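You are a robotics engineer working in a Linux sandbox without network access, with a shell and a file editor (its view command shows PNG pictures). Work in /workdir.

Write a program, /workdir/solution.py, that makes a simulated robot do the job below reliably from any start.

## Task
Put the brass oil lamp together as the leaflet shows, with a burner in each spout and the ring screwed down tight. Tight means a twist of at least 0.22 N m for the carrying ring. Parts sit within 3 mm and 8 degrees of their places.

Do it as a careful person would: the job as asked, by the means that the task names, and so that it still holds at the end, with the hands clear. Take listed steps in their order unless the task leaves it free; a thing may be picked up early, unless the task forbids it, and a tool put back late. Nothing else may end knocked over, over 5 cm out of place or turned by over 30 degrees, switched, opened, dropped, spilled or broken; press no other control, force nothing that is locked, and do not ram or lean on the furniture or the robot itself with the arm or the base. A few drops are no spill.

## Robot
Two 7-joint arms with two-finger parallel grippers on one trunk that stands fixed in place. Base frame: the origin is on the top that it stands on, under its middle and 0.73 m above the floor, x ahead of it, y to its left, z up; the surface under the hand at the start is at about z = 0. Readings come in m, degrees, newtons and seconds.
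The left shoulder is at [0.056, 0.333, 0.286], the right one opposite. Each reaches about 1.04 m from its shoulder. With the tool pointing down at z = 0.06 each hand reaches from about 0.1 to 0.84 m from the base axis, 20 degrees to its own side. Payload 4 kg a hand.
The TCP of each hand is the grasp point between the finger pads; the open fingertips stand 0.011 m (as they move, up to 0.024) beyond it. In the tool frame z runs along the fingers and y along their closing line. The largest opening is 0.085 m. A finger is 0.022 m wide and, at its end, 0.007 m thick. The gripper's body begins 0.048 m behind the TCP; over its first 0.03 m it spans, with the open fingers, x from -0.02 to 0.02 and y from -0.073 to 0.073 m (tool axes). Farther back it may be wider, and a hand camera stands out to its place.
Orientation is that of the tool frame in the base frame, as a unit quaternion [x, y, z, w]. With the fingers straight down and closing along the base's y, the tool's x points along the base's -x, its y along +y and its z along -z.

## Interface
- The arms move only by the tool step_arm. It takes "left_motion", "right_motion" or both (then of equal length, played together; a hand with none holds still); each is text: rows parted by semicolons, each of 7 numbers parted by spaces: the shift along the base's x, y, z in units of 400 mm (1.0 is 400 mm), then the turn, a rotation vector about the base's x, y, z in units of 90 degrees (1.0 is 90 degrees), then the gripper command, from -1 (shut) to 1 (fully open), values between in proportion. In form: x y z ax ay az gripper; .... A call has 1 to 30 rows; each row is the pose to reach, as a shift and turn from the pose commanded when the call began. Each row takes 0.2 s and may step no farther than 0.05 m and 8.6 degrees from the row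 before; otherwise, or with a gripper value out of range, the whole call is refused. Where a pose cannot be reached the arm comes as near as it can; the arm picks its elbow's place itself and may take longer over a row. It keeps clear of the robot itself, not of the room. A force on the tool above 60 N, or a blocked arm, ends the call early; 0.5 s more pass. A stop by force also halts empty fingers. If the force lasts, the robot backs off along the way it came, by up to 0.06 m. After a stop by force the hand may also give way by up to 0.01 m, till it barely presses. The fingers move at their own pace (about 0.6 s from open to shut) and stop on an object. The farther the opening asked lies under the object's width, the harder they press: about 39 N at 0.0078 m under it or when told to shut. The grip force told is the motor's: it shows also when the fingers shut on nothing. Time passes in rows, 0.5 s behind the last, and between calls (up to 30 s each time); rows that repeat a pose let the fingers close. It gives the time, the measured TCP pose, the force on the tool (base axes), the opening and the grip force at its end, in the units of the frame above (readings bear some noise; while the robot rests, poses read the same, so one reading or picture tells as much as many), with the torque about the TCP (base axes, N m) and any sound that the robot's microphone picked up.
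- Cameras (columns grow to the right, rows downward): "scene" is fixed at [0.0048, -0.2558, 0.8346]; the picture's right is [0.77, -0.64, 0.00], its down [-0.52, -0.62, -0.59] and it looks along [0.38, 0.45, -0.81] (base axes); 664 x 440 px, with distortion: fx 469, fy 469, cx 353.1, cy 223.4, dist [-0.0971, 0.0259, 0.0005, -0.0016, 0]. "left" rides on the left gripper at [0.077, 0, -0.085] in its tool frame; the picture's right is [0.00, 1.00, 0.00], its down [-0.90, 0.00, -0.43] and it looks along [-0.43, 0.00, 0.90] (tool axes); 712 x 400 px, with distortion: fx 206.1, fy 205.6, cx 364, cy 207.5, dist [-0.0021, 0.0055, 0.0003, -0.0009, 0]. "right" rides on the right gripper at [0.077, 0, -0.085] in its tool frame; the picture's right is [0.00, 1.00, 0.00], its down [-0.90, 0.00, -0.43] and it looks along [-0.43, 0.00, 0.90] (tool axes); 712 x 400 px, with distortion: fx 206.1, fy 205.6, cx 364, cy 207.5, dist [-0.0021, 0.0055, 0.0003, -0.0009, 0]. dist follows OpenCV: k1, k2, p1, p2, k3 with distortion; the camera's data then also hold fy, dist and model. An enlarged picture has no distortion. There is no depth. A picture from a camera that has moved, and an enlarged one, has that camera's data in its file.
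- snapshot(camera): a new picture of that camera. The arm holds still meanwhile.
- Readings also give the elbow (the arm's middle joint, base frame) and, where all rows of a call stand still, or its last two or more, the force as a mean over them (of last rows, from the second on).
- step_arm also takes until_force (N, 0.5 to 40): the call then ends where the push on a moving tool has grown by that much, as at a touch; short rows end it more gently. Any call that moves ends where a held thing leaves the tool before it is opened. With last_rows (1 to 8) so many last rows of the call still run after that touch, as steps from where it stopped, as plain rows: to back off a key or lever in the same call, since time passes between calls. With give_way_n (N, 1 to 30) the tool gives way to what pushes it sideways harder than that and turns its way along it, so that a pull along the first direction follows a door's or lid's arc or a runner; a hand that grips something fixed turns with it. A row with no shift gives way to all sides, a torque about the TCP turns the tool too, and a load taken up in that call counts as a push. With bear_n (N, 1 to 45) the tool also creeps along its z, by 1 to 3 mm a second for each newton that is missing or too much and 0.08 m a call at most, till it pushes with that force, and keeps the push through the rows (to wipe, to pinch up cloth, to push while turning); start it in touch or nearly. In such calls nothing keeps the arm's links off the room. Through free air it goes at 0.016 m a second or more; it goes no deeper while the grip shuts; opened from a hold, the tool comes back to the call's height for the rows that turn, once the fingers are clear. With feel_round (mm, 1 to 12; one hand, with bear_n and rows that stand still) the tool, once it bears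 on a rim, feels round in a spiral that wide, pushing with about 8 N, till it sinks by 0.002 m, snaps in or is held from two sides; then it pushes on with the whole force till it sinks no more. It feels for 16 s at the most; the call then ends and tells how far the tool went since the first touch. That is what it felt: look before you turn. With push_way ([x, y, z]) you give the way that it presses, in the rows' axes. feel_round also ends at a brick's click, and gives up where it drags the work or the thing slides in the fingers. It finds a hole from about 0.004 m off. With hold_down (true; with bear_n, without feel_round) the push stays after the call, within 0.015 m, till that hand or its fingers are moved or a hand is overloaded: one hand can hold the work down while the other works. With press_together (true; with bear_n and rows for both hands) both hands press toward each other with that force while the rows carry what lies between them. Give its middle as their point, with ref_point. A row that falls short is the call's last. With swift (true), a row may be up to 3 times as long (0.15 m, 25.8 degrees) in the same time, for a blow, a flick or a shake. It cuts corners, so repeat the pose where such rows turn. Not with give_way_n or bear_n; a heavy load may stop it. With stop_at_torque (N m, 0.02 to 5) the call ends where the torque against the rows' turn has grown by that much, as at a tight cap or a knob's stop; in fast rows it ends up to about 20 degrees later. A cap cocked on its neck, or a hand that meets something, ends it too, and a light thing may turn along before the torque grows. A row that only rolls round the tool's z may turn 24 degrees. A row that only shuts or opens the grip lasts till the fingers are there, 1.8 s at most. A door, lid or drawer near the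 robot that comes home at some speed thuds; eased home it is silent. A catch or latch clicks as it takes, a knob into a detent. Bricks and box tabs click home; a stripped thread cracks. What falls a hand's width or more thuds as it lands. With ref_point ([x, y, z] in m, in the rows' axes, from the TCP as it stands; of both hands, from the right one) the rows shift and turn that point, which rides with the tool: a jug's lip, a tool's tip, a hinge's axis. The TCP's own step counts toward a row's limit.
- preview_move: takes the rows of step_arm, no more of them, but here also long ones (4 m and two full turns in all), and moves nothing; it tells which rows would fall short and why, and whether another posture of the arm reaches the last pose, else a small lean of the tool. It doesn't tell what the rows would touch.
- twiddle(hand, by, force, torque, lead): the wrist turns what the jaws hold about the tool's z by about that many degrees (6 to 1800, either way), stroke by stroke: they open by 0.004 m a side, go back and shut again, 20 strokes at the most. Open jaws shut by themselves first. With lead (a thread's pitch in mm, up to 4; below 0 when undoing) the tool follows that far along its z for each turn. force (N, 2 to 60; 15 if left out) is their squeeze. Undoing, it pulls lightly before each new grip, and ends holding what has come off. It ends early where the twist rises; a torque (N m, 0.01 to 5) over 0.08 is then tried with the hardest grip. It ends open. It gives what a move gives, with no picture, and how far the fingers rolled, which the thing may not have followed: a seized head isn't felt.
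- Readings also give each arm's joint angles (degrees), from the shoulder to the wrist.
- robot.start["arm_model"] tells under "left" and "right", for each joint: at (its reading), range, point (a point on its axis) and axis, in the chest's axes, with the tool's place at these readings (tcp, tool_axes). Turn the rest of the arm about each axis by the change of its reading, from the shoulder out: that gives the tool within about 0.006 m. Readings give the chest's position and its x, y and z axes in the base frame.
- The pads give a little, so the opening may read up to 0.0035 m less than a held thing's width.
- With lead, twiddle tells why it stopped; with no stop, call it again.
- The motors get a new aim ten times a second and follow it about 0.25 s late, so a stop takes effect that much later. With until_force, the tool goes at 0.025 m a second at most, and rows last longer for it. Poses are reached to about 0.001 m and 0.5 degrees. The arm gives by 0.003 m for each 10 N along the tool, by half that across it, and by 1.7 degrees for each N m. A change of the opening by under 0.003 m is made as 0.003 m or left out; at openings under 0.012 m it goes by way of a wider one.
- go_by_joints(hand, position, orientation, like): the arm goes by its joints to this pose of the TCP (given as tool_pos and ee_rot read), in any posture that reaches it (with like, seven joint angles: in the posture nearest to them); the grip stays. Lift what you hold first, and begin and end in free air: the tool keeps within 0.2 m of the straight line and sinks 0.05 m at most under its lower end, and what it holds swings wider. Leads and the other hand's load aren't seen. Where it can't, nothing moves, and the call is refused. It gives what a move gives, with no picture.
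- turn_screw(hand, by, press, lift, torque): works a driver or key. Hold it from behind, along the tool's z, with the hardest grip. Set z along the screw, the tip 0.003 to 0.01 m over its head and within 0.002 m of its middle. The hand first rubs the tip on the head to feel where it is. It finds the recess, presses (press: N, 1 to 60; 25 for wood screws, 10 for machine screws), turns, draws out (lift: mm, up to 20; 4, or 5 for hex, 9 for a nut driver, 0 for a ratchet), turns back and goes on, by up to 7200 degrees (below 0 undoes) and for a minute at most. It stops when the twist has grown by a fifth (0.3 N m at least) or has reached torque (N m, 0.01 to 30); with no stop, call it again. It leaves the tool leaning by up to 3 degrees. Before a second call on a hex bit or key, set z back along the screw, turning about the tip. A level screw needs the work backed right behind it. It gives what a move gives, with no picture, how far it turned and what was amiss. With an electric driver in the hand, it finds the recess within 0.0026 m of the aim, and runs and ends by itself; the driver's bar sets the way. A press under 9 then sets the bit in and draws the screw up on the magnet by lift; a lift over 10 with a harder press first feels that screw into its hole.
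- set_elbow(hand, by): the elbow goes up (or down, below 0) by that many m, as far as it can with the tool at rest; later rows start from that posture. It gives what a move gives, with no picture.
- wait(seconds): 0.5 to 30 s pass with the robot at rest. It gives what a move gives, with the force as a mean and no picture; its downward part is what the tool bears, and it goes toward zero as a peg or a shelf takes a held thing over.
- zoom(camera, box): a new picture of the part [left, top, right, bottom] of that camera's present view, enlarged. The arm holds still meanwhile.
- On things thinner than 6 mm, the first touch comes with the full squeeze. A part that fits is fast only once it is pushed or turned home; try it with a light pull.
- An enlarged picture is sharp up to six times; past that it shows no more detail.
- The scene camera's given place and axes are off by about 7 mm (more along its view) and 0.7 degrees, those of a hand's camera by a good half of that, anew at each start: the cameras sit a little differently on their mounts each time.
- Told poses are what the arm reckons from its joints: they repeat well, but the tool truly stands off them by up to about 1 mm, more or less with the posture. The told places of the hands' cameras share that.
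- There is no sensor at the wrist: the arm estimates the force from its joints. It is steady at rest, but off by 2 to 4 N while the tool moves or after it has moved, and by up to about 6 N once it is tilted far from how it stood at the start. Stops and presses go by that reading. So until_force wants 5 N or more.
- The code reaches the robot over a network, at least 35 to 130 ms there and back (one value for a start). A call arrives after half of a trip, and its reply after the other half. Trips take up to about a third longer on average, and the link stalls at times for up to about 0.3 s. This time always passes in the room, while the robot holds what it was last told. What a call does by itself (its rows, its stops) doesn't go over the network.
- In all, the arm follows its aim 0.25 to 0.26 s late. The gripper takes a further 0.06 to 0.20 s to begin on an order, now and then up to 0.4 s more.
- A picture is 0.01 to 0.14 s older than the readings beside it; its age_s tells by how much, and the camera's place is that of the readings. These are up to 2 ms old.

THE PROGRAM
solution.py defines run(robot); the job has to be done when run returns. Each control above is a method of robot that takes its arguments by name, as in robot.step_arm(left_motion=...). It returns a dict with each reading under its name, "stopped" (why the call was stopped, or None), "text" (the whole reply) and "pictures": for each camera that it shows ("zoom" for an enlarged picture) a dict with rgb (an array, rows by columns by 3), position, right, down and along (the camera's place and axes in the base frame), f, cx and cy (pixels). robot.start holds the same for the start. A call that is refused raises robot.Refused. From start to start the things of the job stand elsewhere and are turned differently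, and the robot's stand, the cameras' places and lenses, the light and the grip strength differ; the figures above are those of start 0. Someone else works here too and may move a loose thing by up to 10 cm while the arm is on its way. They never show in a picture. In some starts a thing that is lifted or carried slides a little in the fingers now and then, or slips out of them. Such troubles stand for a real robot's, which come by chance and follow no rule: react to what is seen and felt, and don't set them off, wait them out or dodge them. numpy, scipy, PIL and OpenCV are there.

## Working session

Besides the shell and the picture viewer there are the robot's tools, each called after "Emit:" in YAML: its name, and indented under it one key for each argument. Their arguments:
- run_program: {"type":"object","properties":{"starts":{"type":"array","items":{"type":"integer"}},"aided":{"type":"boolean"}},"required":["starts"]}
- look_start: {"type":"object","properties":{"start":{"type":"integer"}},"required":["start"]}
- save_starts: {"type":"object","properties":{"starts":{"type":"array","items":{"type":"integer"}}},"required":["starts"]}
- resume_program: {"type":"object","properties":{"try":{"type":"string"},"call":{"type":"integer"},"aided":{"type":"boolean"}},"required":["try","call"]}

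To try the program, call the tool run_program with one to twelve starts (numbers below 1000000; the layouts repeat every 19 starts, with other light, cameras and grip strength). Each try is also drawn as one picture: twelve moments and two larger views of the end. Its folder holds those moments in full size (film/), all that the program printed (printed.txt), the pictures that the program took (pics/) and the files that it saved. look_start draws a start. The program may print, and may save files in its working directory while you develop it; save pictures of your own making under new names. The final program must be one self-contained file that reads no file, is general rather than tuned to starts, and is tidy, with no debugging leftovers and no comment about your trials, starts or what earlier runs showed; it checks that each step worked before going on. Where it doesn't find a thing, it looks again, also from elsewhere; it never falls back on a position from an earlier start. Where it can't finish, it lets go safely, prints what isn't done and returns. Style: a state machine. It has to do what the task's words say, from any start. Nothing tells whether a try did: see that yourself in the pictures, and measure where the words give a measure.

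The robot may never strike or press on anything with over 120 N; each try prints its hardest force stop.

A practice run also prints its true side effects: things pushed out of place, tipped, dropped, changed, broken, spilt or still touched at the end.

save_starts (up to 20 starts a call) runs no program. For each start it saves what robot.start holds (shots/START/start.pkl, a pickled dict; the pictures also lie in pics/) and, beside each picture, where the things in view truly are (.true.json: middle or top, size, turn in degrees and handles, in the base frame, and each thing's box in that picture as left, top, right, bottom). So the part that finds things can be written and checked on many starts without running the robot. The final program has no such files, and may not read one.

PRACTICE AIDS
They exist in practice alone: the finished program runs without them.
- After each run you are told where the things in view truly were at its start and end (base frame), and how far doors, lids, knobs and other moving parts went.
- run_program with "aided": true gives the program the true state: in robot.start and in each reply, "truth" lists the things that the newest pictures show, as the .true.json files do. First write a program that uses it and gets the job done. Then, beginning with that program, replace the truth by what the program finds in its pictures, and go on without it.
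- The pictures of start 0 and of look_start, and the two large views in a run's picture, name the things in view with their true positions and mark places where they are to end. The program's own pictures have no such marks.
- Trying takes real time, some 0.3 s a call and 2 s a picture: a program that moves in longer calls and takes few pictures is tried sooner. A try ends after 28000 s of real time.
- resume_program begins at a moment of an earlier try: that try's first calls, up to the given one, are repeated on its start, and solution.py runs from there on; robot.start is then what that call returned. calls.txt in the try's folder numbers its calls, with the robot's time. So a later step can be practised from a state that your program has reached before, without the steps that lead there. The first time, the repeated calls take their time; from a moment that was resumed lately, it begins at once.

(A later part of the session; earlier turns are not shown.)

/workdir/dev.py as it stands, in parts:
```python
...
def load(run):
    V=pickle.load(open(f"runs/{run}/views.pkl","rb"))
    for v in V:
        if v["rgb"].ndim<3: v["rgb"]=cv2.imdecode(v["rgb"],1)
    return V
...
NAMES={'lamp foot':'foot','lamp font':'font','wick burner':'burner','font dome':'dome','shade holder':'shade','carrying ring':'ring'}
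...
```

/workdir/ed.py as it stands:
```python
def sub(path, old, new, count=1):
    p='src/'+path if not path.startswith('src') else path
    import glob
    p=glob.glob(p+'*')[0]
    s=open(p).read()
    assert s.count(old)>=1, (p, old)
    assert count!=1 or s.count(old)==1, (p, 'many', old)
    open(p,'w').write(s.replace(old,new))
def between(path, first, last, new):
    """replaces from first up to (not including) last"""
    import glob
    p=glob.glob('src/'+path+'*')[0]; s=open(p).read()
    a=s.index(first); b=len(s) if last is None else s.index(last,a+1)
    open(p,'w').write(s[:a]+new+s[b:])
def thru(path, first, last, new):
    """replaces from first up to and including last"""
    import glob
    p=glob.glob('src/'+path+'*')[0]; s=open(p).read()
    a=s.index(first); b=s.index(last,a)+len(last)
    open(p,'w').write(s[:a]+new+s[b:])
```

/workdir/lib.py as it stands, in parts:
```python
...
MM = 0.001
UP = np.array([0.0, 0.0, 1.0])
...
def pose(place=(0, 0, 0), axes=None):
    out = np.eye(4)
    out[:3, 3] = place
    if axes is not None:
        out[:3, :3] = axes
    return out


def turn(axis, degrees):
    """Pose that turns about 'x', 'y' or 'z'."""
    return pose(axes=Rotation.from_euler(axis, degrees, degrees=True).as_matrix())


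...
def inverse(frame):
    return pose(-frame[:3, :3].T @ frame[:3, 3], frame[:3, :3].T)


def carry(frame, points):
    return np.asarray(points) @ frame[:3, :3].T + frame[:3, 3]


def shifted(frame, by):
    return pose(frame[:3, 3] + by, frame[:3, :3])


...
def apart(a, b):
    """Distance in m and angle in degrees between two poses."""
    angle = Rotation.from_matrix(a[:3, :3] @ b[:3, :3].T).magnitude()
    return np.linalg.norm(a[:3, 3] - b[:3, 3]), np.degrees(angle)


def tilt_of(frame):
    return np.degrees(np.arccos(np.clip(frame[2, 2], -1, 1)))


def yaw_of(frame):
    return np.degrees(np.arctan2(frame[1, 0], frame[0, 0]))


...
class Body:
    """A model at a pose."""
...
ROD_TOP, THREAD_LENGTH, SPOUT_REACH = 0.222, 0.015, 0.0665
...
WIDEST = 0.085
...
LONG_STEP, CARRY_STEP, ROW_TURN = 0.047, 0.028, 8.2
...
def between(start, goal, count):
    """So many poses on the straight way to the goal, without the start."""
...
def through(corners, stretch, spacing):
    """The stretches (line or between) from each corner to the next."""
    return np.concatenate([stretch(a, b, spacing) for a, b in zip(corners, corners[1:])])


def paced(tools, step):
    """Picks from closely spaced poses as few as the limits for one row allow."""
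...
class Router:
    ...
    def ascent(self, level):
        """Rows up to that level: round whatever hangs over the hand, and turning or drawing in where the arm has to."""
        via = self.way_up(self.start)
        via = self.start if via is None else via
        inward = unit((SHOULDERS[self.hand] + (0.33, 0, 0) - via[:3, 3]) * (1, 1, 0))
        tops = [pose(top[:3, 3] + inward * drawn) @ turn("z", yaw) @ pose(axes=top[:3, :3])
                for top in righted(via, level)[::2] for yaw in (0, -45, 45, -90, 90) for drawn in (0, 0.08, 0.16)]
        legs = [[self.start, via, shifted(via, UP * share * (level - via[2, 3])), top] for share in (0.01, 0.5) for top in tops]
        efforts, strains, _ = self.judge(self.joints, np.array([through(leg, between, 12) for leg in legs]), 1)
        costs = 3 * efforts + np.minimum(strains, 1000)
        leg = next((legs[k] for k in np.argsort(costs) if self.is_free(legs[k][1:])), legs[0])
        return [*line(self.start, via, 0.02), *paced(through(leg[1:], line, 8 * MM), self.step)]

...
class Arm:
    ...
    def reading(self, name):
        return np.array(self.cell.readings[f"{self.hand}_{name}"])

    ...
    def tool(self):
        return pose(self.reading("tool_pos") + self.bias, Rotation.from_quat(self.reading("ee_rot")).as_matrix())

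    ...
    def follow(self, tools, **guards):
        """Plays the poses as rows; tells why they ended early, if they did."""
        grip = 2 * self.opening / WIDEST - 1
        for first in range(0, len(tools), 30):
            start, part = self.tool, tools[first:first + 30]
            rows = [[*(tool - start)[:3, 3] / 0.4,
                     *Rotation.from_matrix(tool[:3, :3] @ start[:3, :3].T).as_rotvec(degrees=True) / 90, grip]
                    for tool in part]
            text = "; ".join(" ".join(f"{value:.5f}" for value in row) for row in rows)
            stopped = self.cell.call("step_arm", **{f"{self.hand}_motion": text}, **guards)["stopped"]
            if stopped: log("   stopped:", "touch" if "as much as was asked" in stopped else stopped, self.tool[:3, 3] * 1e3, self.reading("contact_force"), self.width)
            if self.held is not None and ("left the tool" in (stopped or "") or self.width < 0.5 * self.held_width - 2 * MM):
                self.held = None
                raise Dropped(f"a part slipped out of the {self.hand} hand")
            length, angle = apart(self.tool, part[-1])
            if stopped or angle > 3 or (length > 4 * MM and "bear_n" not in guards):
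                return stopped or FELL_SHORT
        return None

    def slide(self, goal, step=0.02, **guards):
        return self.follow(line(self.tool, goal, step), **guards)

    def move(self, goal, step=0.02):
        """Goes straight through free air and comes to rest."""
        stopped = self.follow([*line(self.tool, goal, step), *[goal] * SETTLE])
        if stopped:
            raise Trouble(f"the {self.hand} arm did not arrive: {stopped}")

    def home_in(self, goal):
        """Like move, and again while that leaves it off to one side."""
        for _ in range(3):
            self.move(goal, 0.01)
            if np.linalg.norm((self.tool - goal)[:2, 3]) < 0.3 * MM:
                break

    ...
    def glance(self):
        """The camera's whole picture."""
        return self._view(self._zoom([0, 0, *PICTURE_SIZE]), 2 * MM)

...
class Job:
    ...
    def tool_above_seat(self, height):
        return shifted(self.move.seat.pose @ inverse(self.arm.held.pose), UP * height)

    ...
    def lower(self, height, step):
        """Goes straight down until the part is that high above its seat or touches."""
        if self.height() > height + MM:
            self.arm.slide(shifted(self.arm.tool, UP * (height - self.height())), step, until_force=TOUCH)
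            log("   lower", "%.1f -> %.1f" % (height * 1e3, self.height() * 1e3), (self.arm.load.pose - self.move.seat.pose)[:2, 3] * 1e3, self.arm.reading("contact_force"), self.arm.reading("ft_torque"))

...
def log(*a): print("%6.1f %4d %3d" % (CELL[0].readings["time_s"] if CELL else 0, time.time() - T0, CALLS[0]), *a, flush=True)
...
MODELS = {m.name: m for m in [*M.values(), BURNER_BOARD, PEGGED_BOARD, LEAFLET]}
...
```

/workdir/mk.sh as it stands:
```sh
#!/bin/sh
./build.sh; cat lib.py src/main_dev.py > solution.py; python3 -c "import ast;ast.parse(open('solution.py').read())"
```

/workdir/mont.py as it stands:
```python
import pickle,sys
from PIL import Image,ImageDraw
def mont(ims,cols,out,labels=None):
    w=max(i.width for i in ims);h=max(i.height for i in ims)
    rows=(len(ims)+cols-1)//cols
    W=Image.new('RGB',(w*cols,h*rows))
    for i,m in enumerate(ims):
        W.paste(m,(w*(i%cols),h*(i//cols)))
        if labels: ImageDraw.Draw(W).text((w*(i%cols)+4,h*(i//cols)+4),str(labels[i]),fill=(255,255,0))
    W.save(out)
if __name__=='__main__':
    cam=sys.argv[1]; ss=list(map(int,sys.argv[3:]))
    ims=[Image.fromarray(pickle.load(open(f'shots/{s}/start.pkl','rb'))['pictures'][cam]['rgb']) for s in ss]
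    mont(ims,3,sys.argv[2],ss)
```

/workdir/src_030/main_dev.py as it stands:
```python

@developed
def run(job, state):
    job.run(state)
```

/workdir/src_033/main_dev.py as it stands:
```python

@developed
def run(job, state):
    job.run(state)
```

```bash
cd /workdir && awk '$1>215 && $1<248' runs/034_start0/log.txt | sed 's/  */ /g' | cut -c1-170; cat > /tmp/v2.py <<'E'
from dev import *
import sys,glob
inv={v:k for k,v in dict(foot='foot',font='font',burner='burner',dome='dome',shade='shade holder',ring='ring').items()}
for run in sys.argv[1:]:
    V=pickle.load(open(f'runs/{run}/views.pkl','rb'));last=None;out=[]
    for k,v in enumerate(V):
        if v['held'] and v['truth']:
            b=Body(MODELS[v['held'][0]],v['held'][1]);c=[t for t in v['truth'] if NAMES.get(t['name'])==inv[b.model.name]]
            if not c: continue
            t=min(c,key=lambda t:np.linalg.norm(np.array(t['centre'])-b.middle));d=(np.array(t['centre'])-b.middle)*1e3;dt=t['tilt']-tilt_of(b.pose)
            key=(v['time']//40,b.model.name,int(dt//2))
            if (abs(dt)>3 or np.abs(d).max()>3) and key!=last: out.append('%d:%s t=%d %s dtilt %.0f d=%s'%(k,b.model.name,v['time'],v['name'],dt,d.round()));last=key
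    print(run,*out,sep='\n   ')
E
python3 /tmp/v2.py 034_start{0,4,6,7,8,9,10,12} 033_start{1,2,3,10,11,17}
```

```text
 216.7 275 140 travel left 7 3 0.0 [ 52. 35. -4. 96. 3. 49. -91.] miss 1 None
 216.7 276 141 refit burner 0.93 0.93 [ 0.16 -0.19 0.32] 0.4 deg
 218.5 278 143 refit burner 0.95 0.93 [-0.08 0.04 -0.03] 2.3 deg
 222.0 280 145 at grip [ 0.13 0.54 -0.74] mm [0.11 0.23 0.05] deg [ 0.4 -1.3 -0.2]
 223.4 282 146 shut 0.0157 38.9 [0.5 0.6 1.1] [ 0.05 0.48 -0.64] mm [-0.08 -0.31 0.05] deg
 225.7 287 148 slip? 0.81 0.90 shown 9.5
 225.7 287 148 in hand burner 0.90 [-2.26 0.27 12.48] mm [ -0.34 -27.51 -0.11] deg 0.0157
 225.7 287 148 == AIM
 225.7 287 148 seat cost 0.5 [428.56 82.27 124.88]
 232.3 296 151 travel left 14 3 0.0 [ 57. 21. 4. 108. 34. 52. -103.] miss 1 None
 241.6 310 157 refit font 0.94 0.95 [-0.25 0.96 -0.51] 0.2 deg
 241.6 310 157 lamp [-0.09 1.04 -0.56] 0.1 deg
 241.6 312 158 slip? 0.78 0.90 shown 3.1
 241.6 312 158 in hand burner 0.90 [-0.56 0.23 -0.49] mm [ 0.09 -8.29 0.05] deg 0.0157
 241.6 312 158 == AIM
 241.6 312 158 seat cost 0.3 [428.47 83.31 124.32]
 247.0 319 161 travel left 5 3 0.0 [ 64. 26. 5. 106. 40. 59. -118.] miss 1 None
034_start0
   35:burner t=230 AIM dtilt 29 d=[-2.  0. 11.]
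   37:burner t=238 AIM dtilt 28 d=[-2. -0. 12.]
   38:burner t=241 AIM dtilt 29 d=[-2. -1. 11.]
   40:burner t=245 AIM dtilt 37 d=[-3. -0. 11.]
034_start4
034_start6
   87:burner t=501 AIM dtilt -0 d=[-1. -1.  3.]
   98:dome t=558 AIM dtilt 1 d=[-1.  0. -6.]
   99:dome t=561 AIM dtilt 2 d=[-2.  1. -6.]
   101:dome t=717 SURVEY dtilt -2 d=[-5. -1. -6.]
   102:dome t=721 SURVEY dtilt -2 d=[-6. -1. -7.]
   166:ring t=1135 AIM dtilt 5 d=[ 1. -1. -8.]
034_start7
034_start8
034_start9
   22:font t=147 AIM dtilt 1 d=[ 0.  1. -5.]
   26:font t=256 SURVEY dtilt -0 d=[-2. -0. -5.]
   27:font t=259 SURVEY dtilt 0 d=[-3. -0. -5.]
   33:font t=305 AIM dtilt 1 d=[ -1.  -0. -18.]
   34:font t=309 AIM dtilt -0 d=[ -1.  -0. -18.]
   35:font t=311 AIM dtilt 0 d=[ -2.  -0. -18.]
   38:font t=320 AIM dtilt 2 d=[ 0. -0. -3.]
   91:burner t=611 AIM dtilt 1 d=[ 1.  0. -5.]
   102:burner t=657 AIM dtilt -0 d=[ 0. -0. -3.]
   136:dome t=826 AIM dtilt -4 d=[ 0. -0. -3.]
   147:dome t=957 SURVEY dtilt -0 d=[-5. -0. -4.]
   148:dome t=960 SURVEY dtilt -7 d=[-3. -1. -5.]
034_start10
   37:burner t=213 PICK dtilt -4 d=[-0.  1. -3.]
   82:burner t=426 AIM dtilt -0 d=[-0.  0. -3.]
   85:burner t=499 SURVEY dtilt -0 d=[-2.  1. -5.]
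   92:burner t=549 AIM dtilt -0 d=[ 2.  0. -5.]
   93:burner t=554 AIM dtilt 2 d=[-0.  3. -8.]
   95:burner t=561 AIM dtilt 2 d=[-1.  2. -8.]
   115:shade holder t=719 AIM dtilt -0 d=[ 0.  1. -4.]
   116:shade holder t=723 AIM dtilt -0 d=[ 1.  1. -4.]
   131:shade holder t=835 PICK dtilt -0 d=[ -1.  -0. -11.]
034_start12
033_start1
   35:burner t=262 PICK dtilt -0 d=[ 1. -0. -3.]
033_start2
033_start3
   21:font t=132 AIM dtilt 1 d=[-0.  0. -6.]
   51:burner t=311 AIM dtilt 1 d=[-1.  0. -3.]
   100:dome t=560 AIM dtilt 1 d=[ -1.   1. -11.]
   126:ring t=723 SET_DOWN dtilt -4 d=[ 0. -1. -1.]
   159:ring t=943 AIM dtilt -0 d=[-1. -1. -5.]
033_start10
   24:font t=142 AIM dtilt 2 d=[ 0.  1. -4.]
   79:burner t=469 AIM dtilt -0 d=[ 1.  0. -3.]
   81:burner t=477 AIM dtilt 1 d=[ 1.  1. -6.]
   84:burner t=482 AIM dtilt 11 d=[1. 0. 1.]
   111:dome t=651 AIM dtilt 1 d=[-1.  0. -3.]
   144:ring t=1038 AIM dtilt 0 d=[ 1. -1. -3.]
   157:ring t=1126 AIM dtilt 1 d=[ 0.  1. -4.]
   159:ring t=1132 AIM dtilt -0 d=[ 1.  1. -8.]
   161:ring t=1290 SURVEY dtilt 1 d=[-0.  1. -7.]
   162:ring t=1294 SURVEY dtilt -0 d=[ 0.  0. -7.]
   168:ring t=1357 AIM dtilt -0 d=[ 1.  1. -7.]
   169:ring t=1361 AIM dtilt -0 d=[ 0.  2. -7.]
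033_start11
033_start17
```

```bash
cd /workdir && cat > /tmp/v3.py <<'E'
from dev import *
import sys,glob
inv={v:k for k,v in dict(foot='foot',font='font',burner='burner',dome='dome',shade='shade holder',ring='ring').items()}
for run in sys.argv[1:]:
    V=pickle.load(open(f'runs/{run}/views.pkl','rb'));last=None;out=[]
    for k,v in enumerate(V):
        if not v['held']: last=None;continue
        b=Body(MODELS[v['held'][0]],v['held'][1]);c=[t for t in v['truth'] or [] if NAMES.get(t['name'])==inv[b.model.name]]
        if not c: continue
        t=min(c,key=lambda t:np.linalg.norm(np.array(t['centre'])-b.middle));T=v['tool']
        if np.linalg.norm(np.array(t['centre'])-b.middle)>0.03: continue
        loc=carry(inverse(T),np.array(t['centre']))*1e3
        # tilt predicted for the previous in-hand pose cannot be had without the tilt direction; use the belief's tilt as reference
        cur=(loc,t['tilt']-tilt_of(b.pose),t['yaw']-yaw_of(b.pose),v['time'],inverse(T)@b.pose,T)
        if last is not None and np.linalg.norm(loc-last[0])>2.4:
            same=apart(cur[4],last[4])[1]<1.5
            out.append('%s t=%d..%d slide(tool) %s (base) %s lean %.0f tilt %d %s'%(b.model.name,last[3],v['time'],(loc-last[0]).round(),(T[:3,:3]@(loc-last[0])).round(),180-tilt_of(T),t['tilt'],'dtilt %.0f dyaw %.0f'%(cur[1]-last[1],(cur[2]-last[2]+180)%360-180) if same else ''))
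        last=cur
    print(run,*out,sep='\n   ')
E
python3 /tmp/v3.py 034_start{6,9,10} 033_start{3,10} 030_start{3,6,10}
```

```text
034_start6
   dome t=555..558 slide(tool) [-1.  0.  6.] (base) [ 0. -0. -6.] lean 14 tilt 1 dtilt 1 dyaw 1
   dome t=561..717 slide(tool) [-1. -0.  2.] (base) [-1.  0. -2.] lean 0 tilt 11 dtilt -4 dyaw -1
   ring t=1131..1135 slide(tool) [ 0. -0.  7.] (base) [-0. -0. -7.] lean 0 tilt 5 dtilt 5 dyaw -1
   burner t=1308..1311 slide(tool) [-3.  0.  1.] (base) [-0. -0. -3.] lean 86 tilt 1 dtilt 1 dyaw -2
034_start9
   font t=137..147 slide(tool) [-2. -1.  4.] (base) [-0.  0. -5.] lean 31 tilt 1 dtilt 1 dyaw 0
   font t=152..256 slide(tool) [-2.  0.  4.] (base) [-2. -0. -4.] lean 0 tilt 30 dtilt -1 dyaw -0
   font t=311..316 slide(tool) [-3.  0.  2.] (base) [ 1.  1. -3.] lean 32 tilt 2 dtilt 1 dyaw -1
   burner t=651..657 slide(tool) [ 0. -1.  3.] (base) [ 2.  0. -3.] lean 14 tilt 0 dtilt -0 dyaw 2
   dome t=880..957 slide(tool) [-3.  0.  3.] (base) [-4. -0. -3.] lean 0 tilt 54 dtilt -1 dyaw -5
   burner t=1090..1101 slide(tool) [-2. -1. -1.] (base) [ 2.  2. -0.] lean 24 tilt 90 dtilt 0 dyaw 2
034_start10
   burner t=549..554 slide(tool) [-2.  0.  2.] (base) [ 0.  0. -3.] lean 45 tilt 2 dtilt 2 dyaw 2
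   shade holder t=709..719 slide(tool) [-0. -1.  3.] (base) [-1. -0. -3.] lean 0 tilt 0 dtilt 0 dyaw -5
   ring t=974..982 slide(tool) [-3.  0. -0.] (base) [ 2.  1. -2.] lean 53 tilt 0 dtilt -0 dyaw -0
033_start3
   font t=123..132 slide(tool) [-4.  0.  6.] (base) [ 0.  1. -7.] lean 28 tilt 1 
   dome t=550..560 slide(tool) [-12.   1.  -0.] (base) [  0.   2. -11.] lean 80 tilt 1 dtilt -0 dyaw 73
   dome t=563..566 slide(tool) [-3.  0.  0.] (base) [-0.  1. -3.] lean 80 tilt 1 dtilt -1 dyaw -1
   ring t=931..943 slide(tool) [ 0. -0.  4.] (base) [-0. -0. -4.] lean 0 tilt 0 dtilt 0 dyaw 0
033_start10
   font t=135..142 slide(tool) [-2.  0.  3.] (base) [ 0.  1. -4.] lean 26 tilt 2 dtilt 2 dyaw -0
   burner t=396..403 slide(tool) [ 4.  1. -0.] (base) [-0.  3. -1.] lean 26 tilt 1 dtilt 1 dyaw 28
   burner t=462..469 slide(tool) [-0. -2.  2.] (base) [ 2.  1. -2.] lean 44 tilt 0 dtilt -1 dyaw -4
   burner t=473..477 slide(tool) [-2. -0.  3.] (base) [ 1.  0. -3.] lean 45 tilt 1 dtilt 1 dyaw 0
   dome t=635..644 slide(tool) [-2.  0.  3.] (base) [-1.  0. -3.] lean 15 tilt 1 dtilt 1 dyaw 3
   ring t=1033..1038 slide(tool) [0. 1. 2.] (base) [ 1. -1. -2.] lean 14 tilt 82 dtilt 0 dyaw -1
   ring t=1112..1126 slide(tool) [1. 2. 3.] (base) [ 0.  2. -4.] lean 0 tilt 1 dtilt 1 dyaw -0
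   ring t=1126..1130 slide(tool) [-1. -0.  3.] (base) [ 1. -0. -3.] lean 1 tilt 1 dtilt -0 dyaw 0
   burner t=1814..1821 slide(tool) [-2.  1.  0.] (base) [ 1. -0. -2.] lean 78 tilt 0 dtilt -0 dyaw -110
030_start3
   burner t=415..423 slide(tool) [-2. -0. -0.] (base) [-2.  0.  0.] lean 0 tilt 85 dtilt 0 dyaw 16
030_start6
   font t=133..136 slide(tool) [-3. -1.  4.] (base) [ 1.  0. -5.] lean 26 tilt 1 dtilt 1 dyaw 0
   ring t=893..897 slide(tool) [-0.  1.  3.] (base) [-0.  1. -3.] lean 0 tilt 2 dtilt 2 dyaw -0
030_start10
```

```bash
cd /workdir && grep -m1 "== INSERT" runs/034_start7/log.txt; cat > src/x6.py <<'E'

def wiggle(self, preload, a0, a1, step, twist_by, strokes=12):
    arm, start = self.arm, self.arm.tool
    ends = [carry(turn("z", 153 * k), (reach, 0, 0)) for k, reach in enumerate(np.linspace(a0, a1, strokes))]
    n, spun, trace = 0, 0, []
    arm.follow([shifted(start, -UP * preload)])
    for begin, end in zip([np.zeros(3), *ends], ends):
        steps = 1 + int(np.linalg.norm(end - begin) / step)
        for k in range(1, steps + 1):
            want = twist_by * (-1) ** n; axis = pose(arm.load.pose[:3, 3])
            arm.follow(between(arm.tool, shifted(axis @ turn("z", want - spun) @ inverse(axis) @ arm.tool, (end - begin) / steps), 2)); n += 1; spun = want
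            trace.append(np.linalg.norm(arm.reading("contact_force")[:2]))
            if arm.tool[2, 3] < start[2, 3] - 0.7 * MM:
                ahead = begin + (end - begin) * k / steps - (arm.tool - start)[:3, 3]
                axis = pose(arm.load.pose[:3, 3])
                arm.follow([shifted(axis @ turn("z", -spun) @ inverse(axis) @ arm.tool, -0.7 * ahead * (1, 1, 0))] * 2)
                return n, max(trace)
    return -n, max(trace)

@developed
def run(job, state):
    arm, rng = job.arm, np.random.default_rng(1)
    entry = job.move.seat.entry; shoulder = entry - THREAD_LENGTH
    variants = [(2 * MM, 2.8 * MM, 5.5 * MM, 2.6 * MM, 0), (1.3 * MM, 2.8 * MM, 5.5 * MM, 2.6 * MM, 0), (2 * MM, 2.2 * MM, 5 * MM, 2.2 * MM, 3)]
    for trial in range(7):
        way = carry(turn("z", rng.uniform(0, 360)), (1, 0, 0))
        for j, variant in enumerate(variants):
            arm.move(job.tool_above_seat(entry + 4 * MM), 5 * MM)
            arm.home_in(shifted(job.tool_above_seat(entry + 4 * MM), way * (2.2 if trial % 2 else 1.0) * MM))
            for height, enough in ((shoulder + 3 * MM, shoulder + 6 * MM), (shoulder - 7 * MM, shoulder - 4 * MM)):
                for _ in range(3):
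                    job.lower(height, 2 * MM)
                    if job.height() < enough: break
                    h = job.height(); n, f = wiggle(job, *variant)
                    log("RESULT", trial, j, "%.1f" % (h * 1e3), n, "%.1f" % f, (arm.load.pose - job.move.seat.pose)[:3, 3] * 1e3)
                    if n < 0: break
        arm.glance(); log("TRUTH", [(t["centre"], t["yaw"]) for t in job.cell.readings["truth"] if t["name"] == "lamp foot"])
E
cat > /tmp/e4.py <<'E'
from ed import *
sub('m4','''        grip = 2 * self.opening / WIDEST - 1
''','''        grip, tools = 2 * self.opening / WIDEST - 1, through([self.tool, *tools], line, LONG_STEP + MM)
''')
sub('m4','*paced(through(leg[1:], line, 8 * MM), self.step)]','*paced([via, *through(leg[1:], line, 8 * MM)], self.step)]')
E
PYTHONPATH=$PYTHONPATH:/workdir python3 /tmp/e4.py && ./mk.sh && cat lib.py src/x6.py > solution.py; echo "034_start7 $(grep -m1 '== INSERT' runs/034_start7/log.txt | awk '{print $3}') INSERT" > resume.txt; cat resume.txt
```

```text
 143.5  169  83 == INSERT
034_start7 83 INSERT
```

```bash
cd /workdir && cat resume.txt && ls && wc -l src/*.py && cat src/x6.py
```

```text
034_start7 83 INSERT
build.sh
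bundle.py
dev.py
ed.py
fake.py
ikfit.py
lg
lib.py
lib_old.py
mk.sh
mont.py
p1.py
p2.py
p3.py
p4.py
p5.py
p6.py
pics
rect.py
resume.txt
runs
shapefit.py
shots
solution.py
src
src_030
src_033
start0
t1.py
t10.py
t11.py
t12.py
t13.py
t14.py
t2.py
t3.py
t4.py
t5.py
t6.py
t7.py
t8.py
t9.py
tab.py
tplan.py
tr.py
tsearch.py
vw.py
    23 src/e1.py
    27 src/e2.py
    14 src/e3.py
    35 src/e4.py
    18 src/e5.py
    29 src/e6.py
    36 src/e7.py
    25 src/e8.py
    31 src/e9.py
   101 src/exp_base.py
   283 src/m1_geometry.py
    65 src/m2_models.py
   387 src/m3_vision.py
   561 src/m4_arms.py
   210 src/m5_grips.py
   269 src/m6_cell.py
   434 src/m7_job.py
    64 src/m9_dev.py
     4 src/main_dev.py
    21 src/x1.py
    20 src/x2.py
    35 src/x3.py
    28 src/x4.py
    15 src/x5.py
    37 src/x6.py
  2772 total

def wiggle(self, preload, a0, a1, step, twist_by, strokes=12):
    arm, start = self.arm, self.arm.tool
    ends = [carry(turn("z", 153 * k), (reach, 0, 0)) for k, reach in enumerate(np.linspace(a0, a1, strokes))]
    n, spun, trace = 0, 0, []
    arm.follow([shifted(start, -UP * preload)])
    for begin, end in zip([np.zeros(3), *ends], ends):
        steps = 1 + int(np.linalg.norm(end - begin) / step)
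        for k in range(1, steps + 1):
            want = twist_by * (-1) ** n; axis = pose(arm.load.pose[:3, 3])
            arm.follow(between(arm.tool, shifted(axis @ turn("z", want - spun) @ inverse(axis) @ arm.tool, (end - begin) / steps), 2)); n += 1; spun = want
            trace.append(np.linalg.norm(arm.reading("contact_force")[:2]))
            if arm.tool[2, 3] < start[2, 3] - 0.7 * MM:
                ahead = begin + (end - begin) * k / steps - (arm.tool - start)[:3, 3]
                axis = pose(arm.load.pose[:3, 3])
                arm.follow([shifted(axis @ turn("z", -spun) @ inverse(axis) @ arm.tool, -0.7 * ahead * (1, 1, 0))] * 2)
                return n, max(trace)
    return -n, max(trace)

@developed
def run(job, state):
    arm, rng = job.arm, np.random.default_rng(1)
    entry = job.move.seat.entry; shoulder = entry - THREAD_LENGTH
    variants = [(2 * MM, 2.8 * MM, 5.5 * MM, 2.6 * MM, 0), (1.3 * MM, 2.8 * MM, 5.5 * MM, 2.6 * MM, 0), (2 * MM, 2.2 * MM, 5 * MM, 2.2 * MM, 3)]
    for trial in range(7):
        way = carry(turn("z", rng.uniform(0, 360)), (1, 0, 0))
        for j, variant in enumerate(variants):
            arm.move(job.tool_above_seat(entry + 4 * MM), 5 * MM)
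            arm.home_in(shifted(job.tool_above_seat(entry + 4 * MM), way * (2.2 if trial % 2 else 1.0) * MM))
            for height, enough in ((shoulder + 3 * MM, shoulder + 6 * MM), (shoulder - 7 * MM, shoulder - 4 * MM)):
                for _ in range(3):
                    job.lower(height, 2 * MM)
                    if job.height() < enough: break
                    h = job.height(); n, f = wiggle(job, *variant)
                    log("RESULT", trial, j, "%.1f" % (h * 1e3), n, "%.1f" % f, (arm.load.pose - job.move.seat.pose)[:3, 3] * 1e3)
                    if n < 0: break
        arm.glance(); log("TRUTH", [(t["centre"], t["yaw"]) for t in job.cell.readings["truth"] if t["name"] == "lamp foot"])
```

Emit:
resume_program:
  try: "034_start7"
  call: 83
  aided: true

```text
start 7: the program ran to its end; ended at 687 s after 476 calls; force stops 0; side effects: velon font is still touched; picture: runs/036_start7/film.png
truly, at the start (base frame, m): lamp foot middle [0.36, -0.168, 0.111], turned -168.0 degrees; lamp font middle [0.271, 0.069, 0.039], turned -7.0 degrees; wick burner middle [0.285, -0.308, 0.023], turned -90.0 degrees; wick burner middle [0.136, -0.363, 0.017], turned -3.0 degrees; wick burner middle [0.379, -0.272, 0.017], turned 32.0 degrees; wick burner middle [0.308, -0.497, 0.017], turned 72.0 degrees; font dome middle [0.565, 0.145, 0.016], turned -71.0 degrees; shade holder middle [0.429, -0.432, 0.04], turned 138.0 degrees; carrying ring middle [0.309, -0.375, 0.024], turned -88.0 degrees; lamp leaflet middle [0.606, -0.15, 0.133], turned -90.0 degrees; burner board middle [0.385, -0.36, 0.013], turned -90.0 degrees; pegged board middle [0.385, 0.06, 0.013], turned -90.0 degrees
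truly, at the end (base frame, m): lamp foot middle [0.36, -0.168, 0.111], turned -168.0 degrees; lamp font middle [0.361, -0.169, 0.227], turned -23.0 degrees; wick burner middle [0.285, -0.308, 0.023], turned -90.0 degrees; wick burner middle [0.136, -0.363, 0.017], turned -3.0 degrees; wick burner middle [0.379, -0.272, 0.017], turned 32.0 degrees; wick burner middle [0.308, -0.497, 0.017], turned 72.0 degrees; font dome middle [0.565, 0.145, 0.016], turned -71.0 degrees; shade holder middle [0.429, -0.432, 0.04], turned 138.0 degrees; carrying ring middle [0.309, -0.375, 0.024], turned -88.0 degrees; lamp leaflet middle [0.606, -0.15, 0.133], turned -90.0 degrees; burner board middle [0.385, -0.36, 0.013], turned -90.0 degrees; pegged board middle [0.385, 0.06, 0.013], turned -90.0 degrees
end t=686 mounted=0 tight=False troubles=[]
```

```bash
cd /workdir && grep -E "RESULT|TRUTH" runs/036_start7/log.txt
```

```text
 157.8  112  93 RESULT 0 0 107.5 2 2.9 [  0.27  -0.45 105.  ]
 170.2  128 102 RESULT 0 1 107.3 2 2.2 [  0.3   -0.28 105.55]
 181.6  145 110 TRUTH [([0.36, -0.168, 0.111], -168.0)]
 201.5  170 128 RESULT 1 0 122.2 13 4.6 [  0.3   -0.69 120.13]
 213.4  186 139 RESULT 1 0 106.9 7 6.1 [ -0.15  -1.06 104.54]
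 229.2  206 152 RESULT 1 1 121.9 5 2.6 [ -0.14   0.57 120.82]
 241.9  224 164 RESULT 1 1 107.0 8 4.8 [ -0.17  -0.92 105.63]
 257.7  244 177 RESULT 1 2 122.0 5 4.5 [ -0.81   0.11 119.93]
 264.5  253 183 RESULT 1 2 106.9 2 2.1 [  0.21  -0.11 104.93]
 265.6  256 185 TRUTH [([0.36, -0.168, 0.111], -168.0)]
 275.2  267 192 RESULT 2 0 121.9 1 1.8 [  0.47  -0.14 119.64]
 280.8  275 197 RESULT 2 0 109.9 1 3.0 [  0.43   0.41 108.54]
 304.3  307 221 RESULT 2 0 107.1 21 5.6 [ -0.09   0.48 104.51]
 319.4  327 234 RESULT 2 1 121.6 7 4.6 [  0.75   0.07 119.54]
 328.7  339 243 RESULT 2 1 109.7 5 4.2 [ -1.11   0.34 108.83]
 333.9  346 248 RESULT 2 1 106.7 2 2.4 [  0.32   0.01 105.64]
 347.2  365 259 RESULT 2 2 121.5 5 5.1 [ -0.58   0.63 119.51]
 356.8  379 268 RESULT 2 2 106.6 5 4.8 [ -0.66   0.5  104.82]
 357.9  382 270 TRUTH [([0.36, -0.168, 0.111], -168.0)]
 384.4  418 294 RESULT 3 0 121.8 17 5.9 [  4.01   0.96 121.02]
 428.3  479 339 RESULT 3 0 121.0 42 5.6 [  1.72  -2.98 120.22]
 459.4  517 371 RESULT 3 0 120.2 29 5.9 [ -1.01   0.97 118.42]
 480.2  543 391 RESULT 3 0 104.8 17 8.2 [ -0.26   1.35 102.21]
 496.1  562 404 RESULT 3 1 119.6 5 3.4 [ -0.09   0.76 118.22]
 502.1  569 409 RESULT 3 1 104.6 1 2.0 [ -0.02   0.81 103.62]
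 517.0  586 421 RESULT 3 2 119.7 5 4.8 [ -0.74   0.05 117.53]
 523.9  595 427 RESULT 3 2 104.5 2 3.8 [ -0.23   0.52 102.44]
 524.9  597 429 TRUTH [([0.36, -0.168, 0.111], -168.0)]
 538.1  612 438 RESULT 4 0 104.6 1 2.5 [ -0.14   0.98 102.84]
 562.7  640 454 RESULT 4 2 104.4 1 2.4 [ -0.05   1.   102.32]
 563.7  642 456 TRUTH [([0.36, -0.168, 0.111], -168.0)]
 575.9  656 465 RESULT 5 0 119.6 2 3.4 [  0.15   0.76 117.51]
 588.9  671 477 RESULT 5 0 104.5 8 5.7 [ -0.49   0.2  101.72]
 603.6  688 488 RESULT 5 1 104.7 2 3.2 [  0.04   0.91 103.11]
 616.0  703 497 RESULT 5 2 104.6 2 2.7 [ -0.19   0.56 102.42]
 617.0  705 499 TRUTH [([0.36, -0.168, 0.111], -168.0)]
 629.3  718 509 RESULT 6 0 119.4 5 3.8 [ -1.44   0.54 116.94]
 636.2  726 515 RESULT 6 0 104.4 2 3.3 [  0.11   0.77 102.55]
 652.1  745 528 RESULT 6 1 119.2 5 3.9 [ -1.35   0.34 117.41]
 659.1  754 534 RESULT 6 1 104.1 2 4.1 [ -0.15   0.44 102.81]
 674.0  771 546 RESULT 6 2 118.4 4 4.5 [  0.31   0.53 116.25]
 679.8  778 551 RESULT 6 2 107.1 1 4.1 [  0.12   0.88 105.43]
 685.6  784 557 RESULT 6 2 104.0 3 4.9 [  0.38   0.62 102.43]
 686.6  786 559 TRUTH [([0.36, -0.168, 0.111], -168.0)]
```

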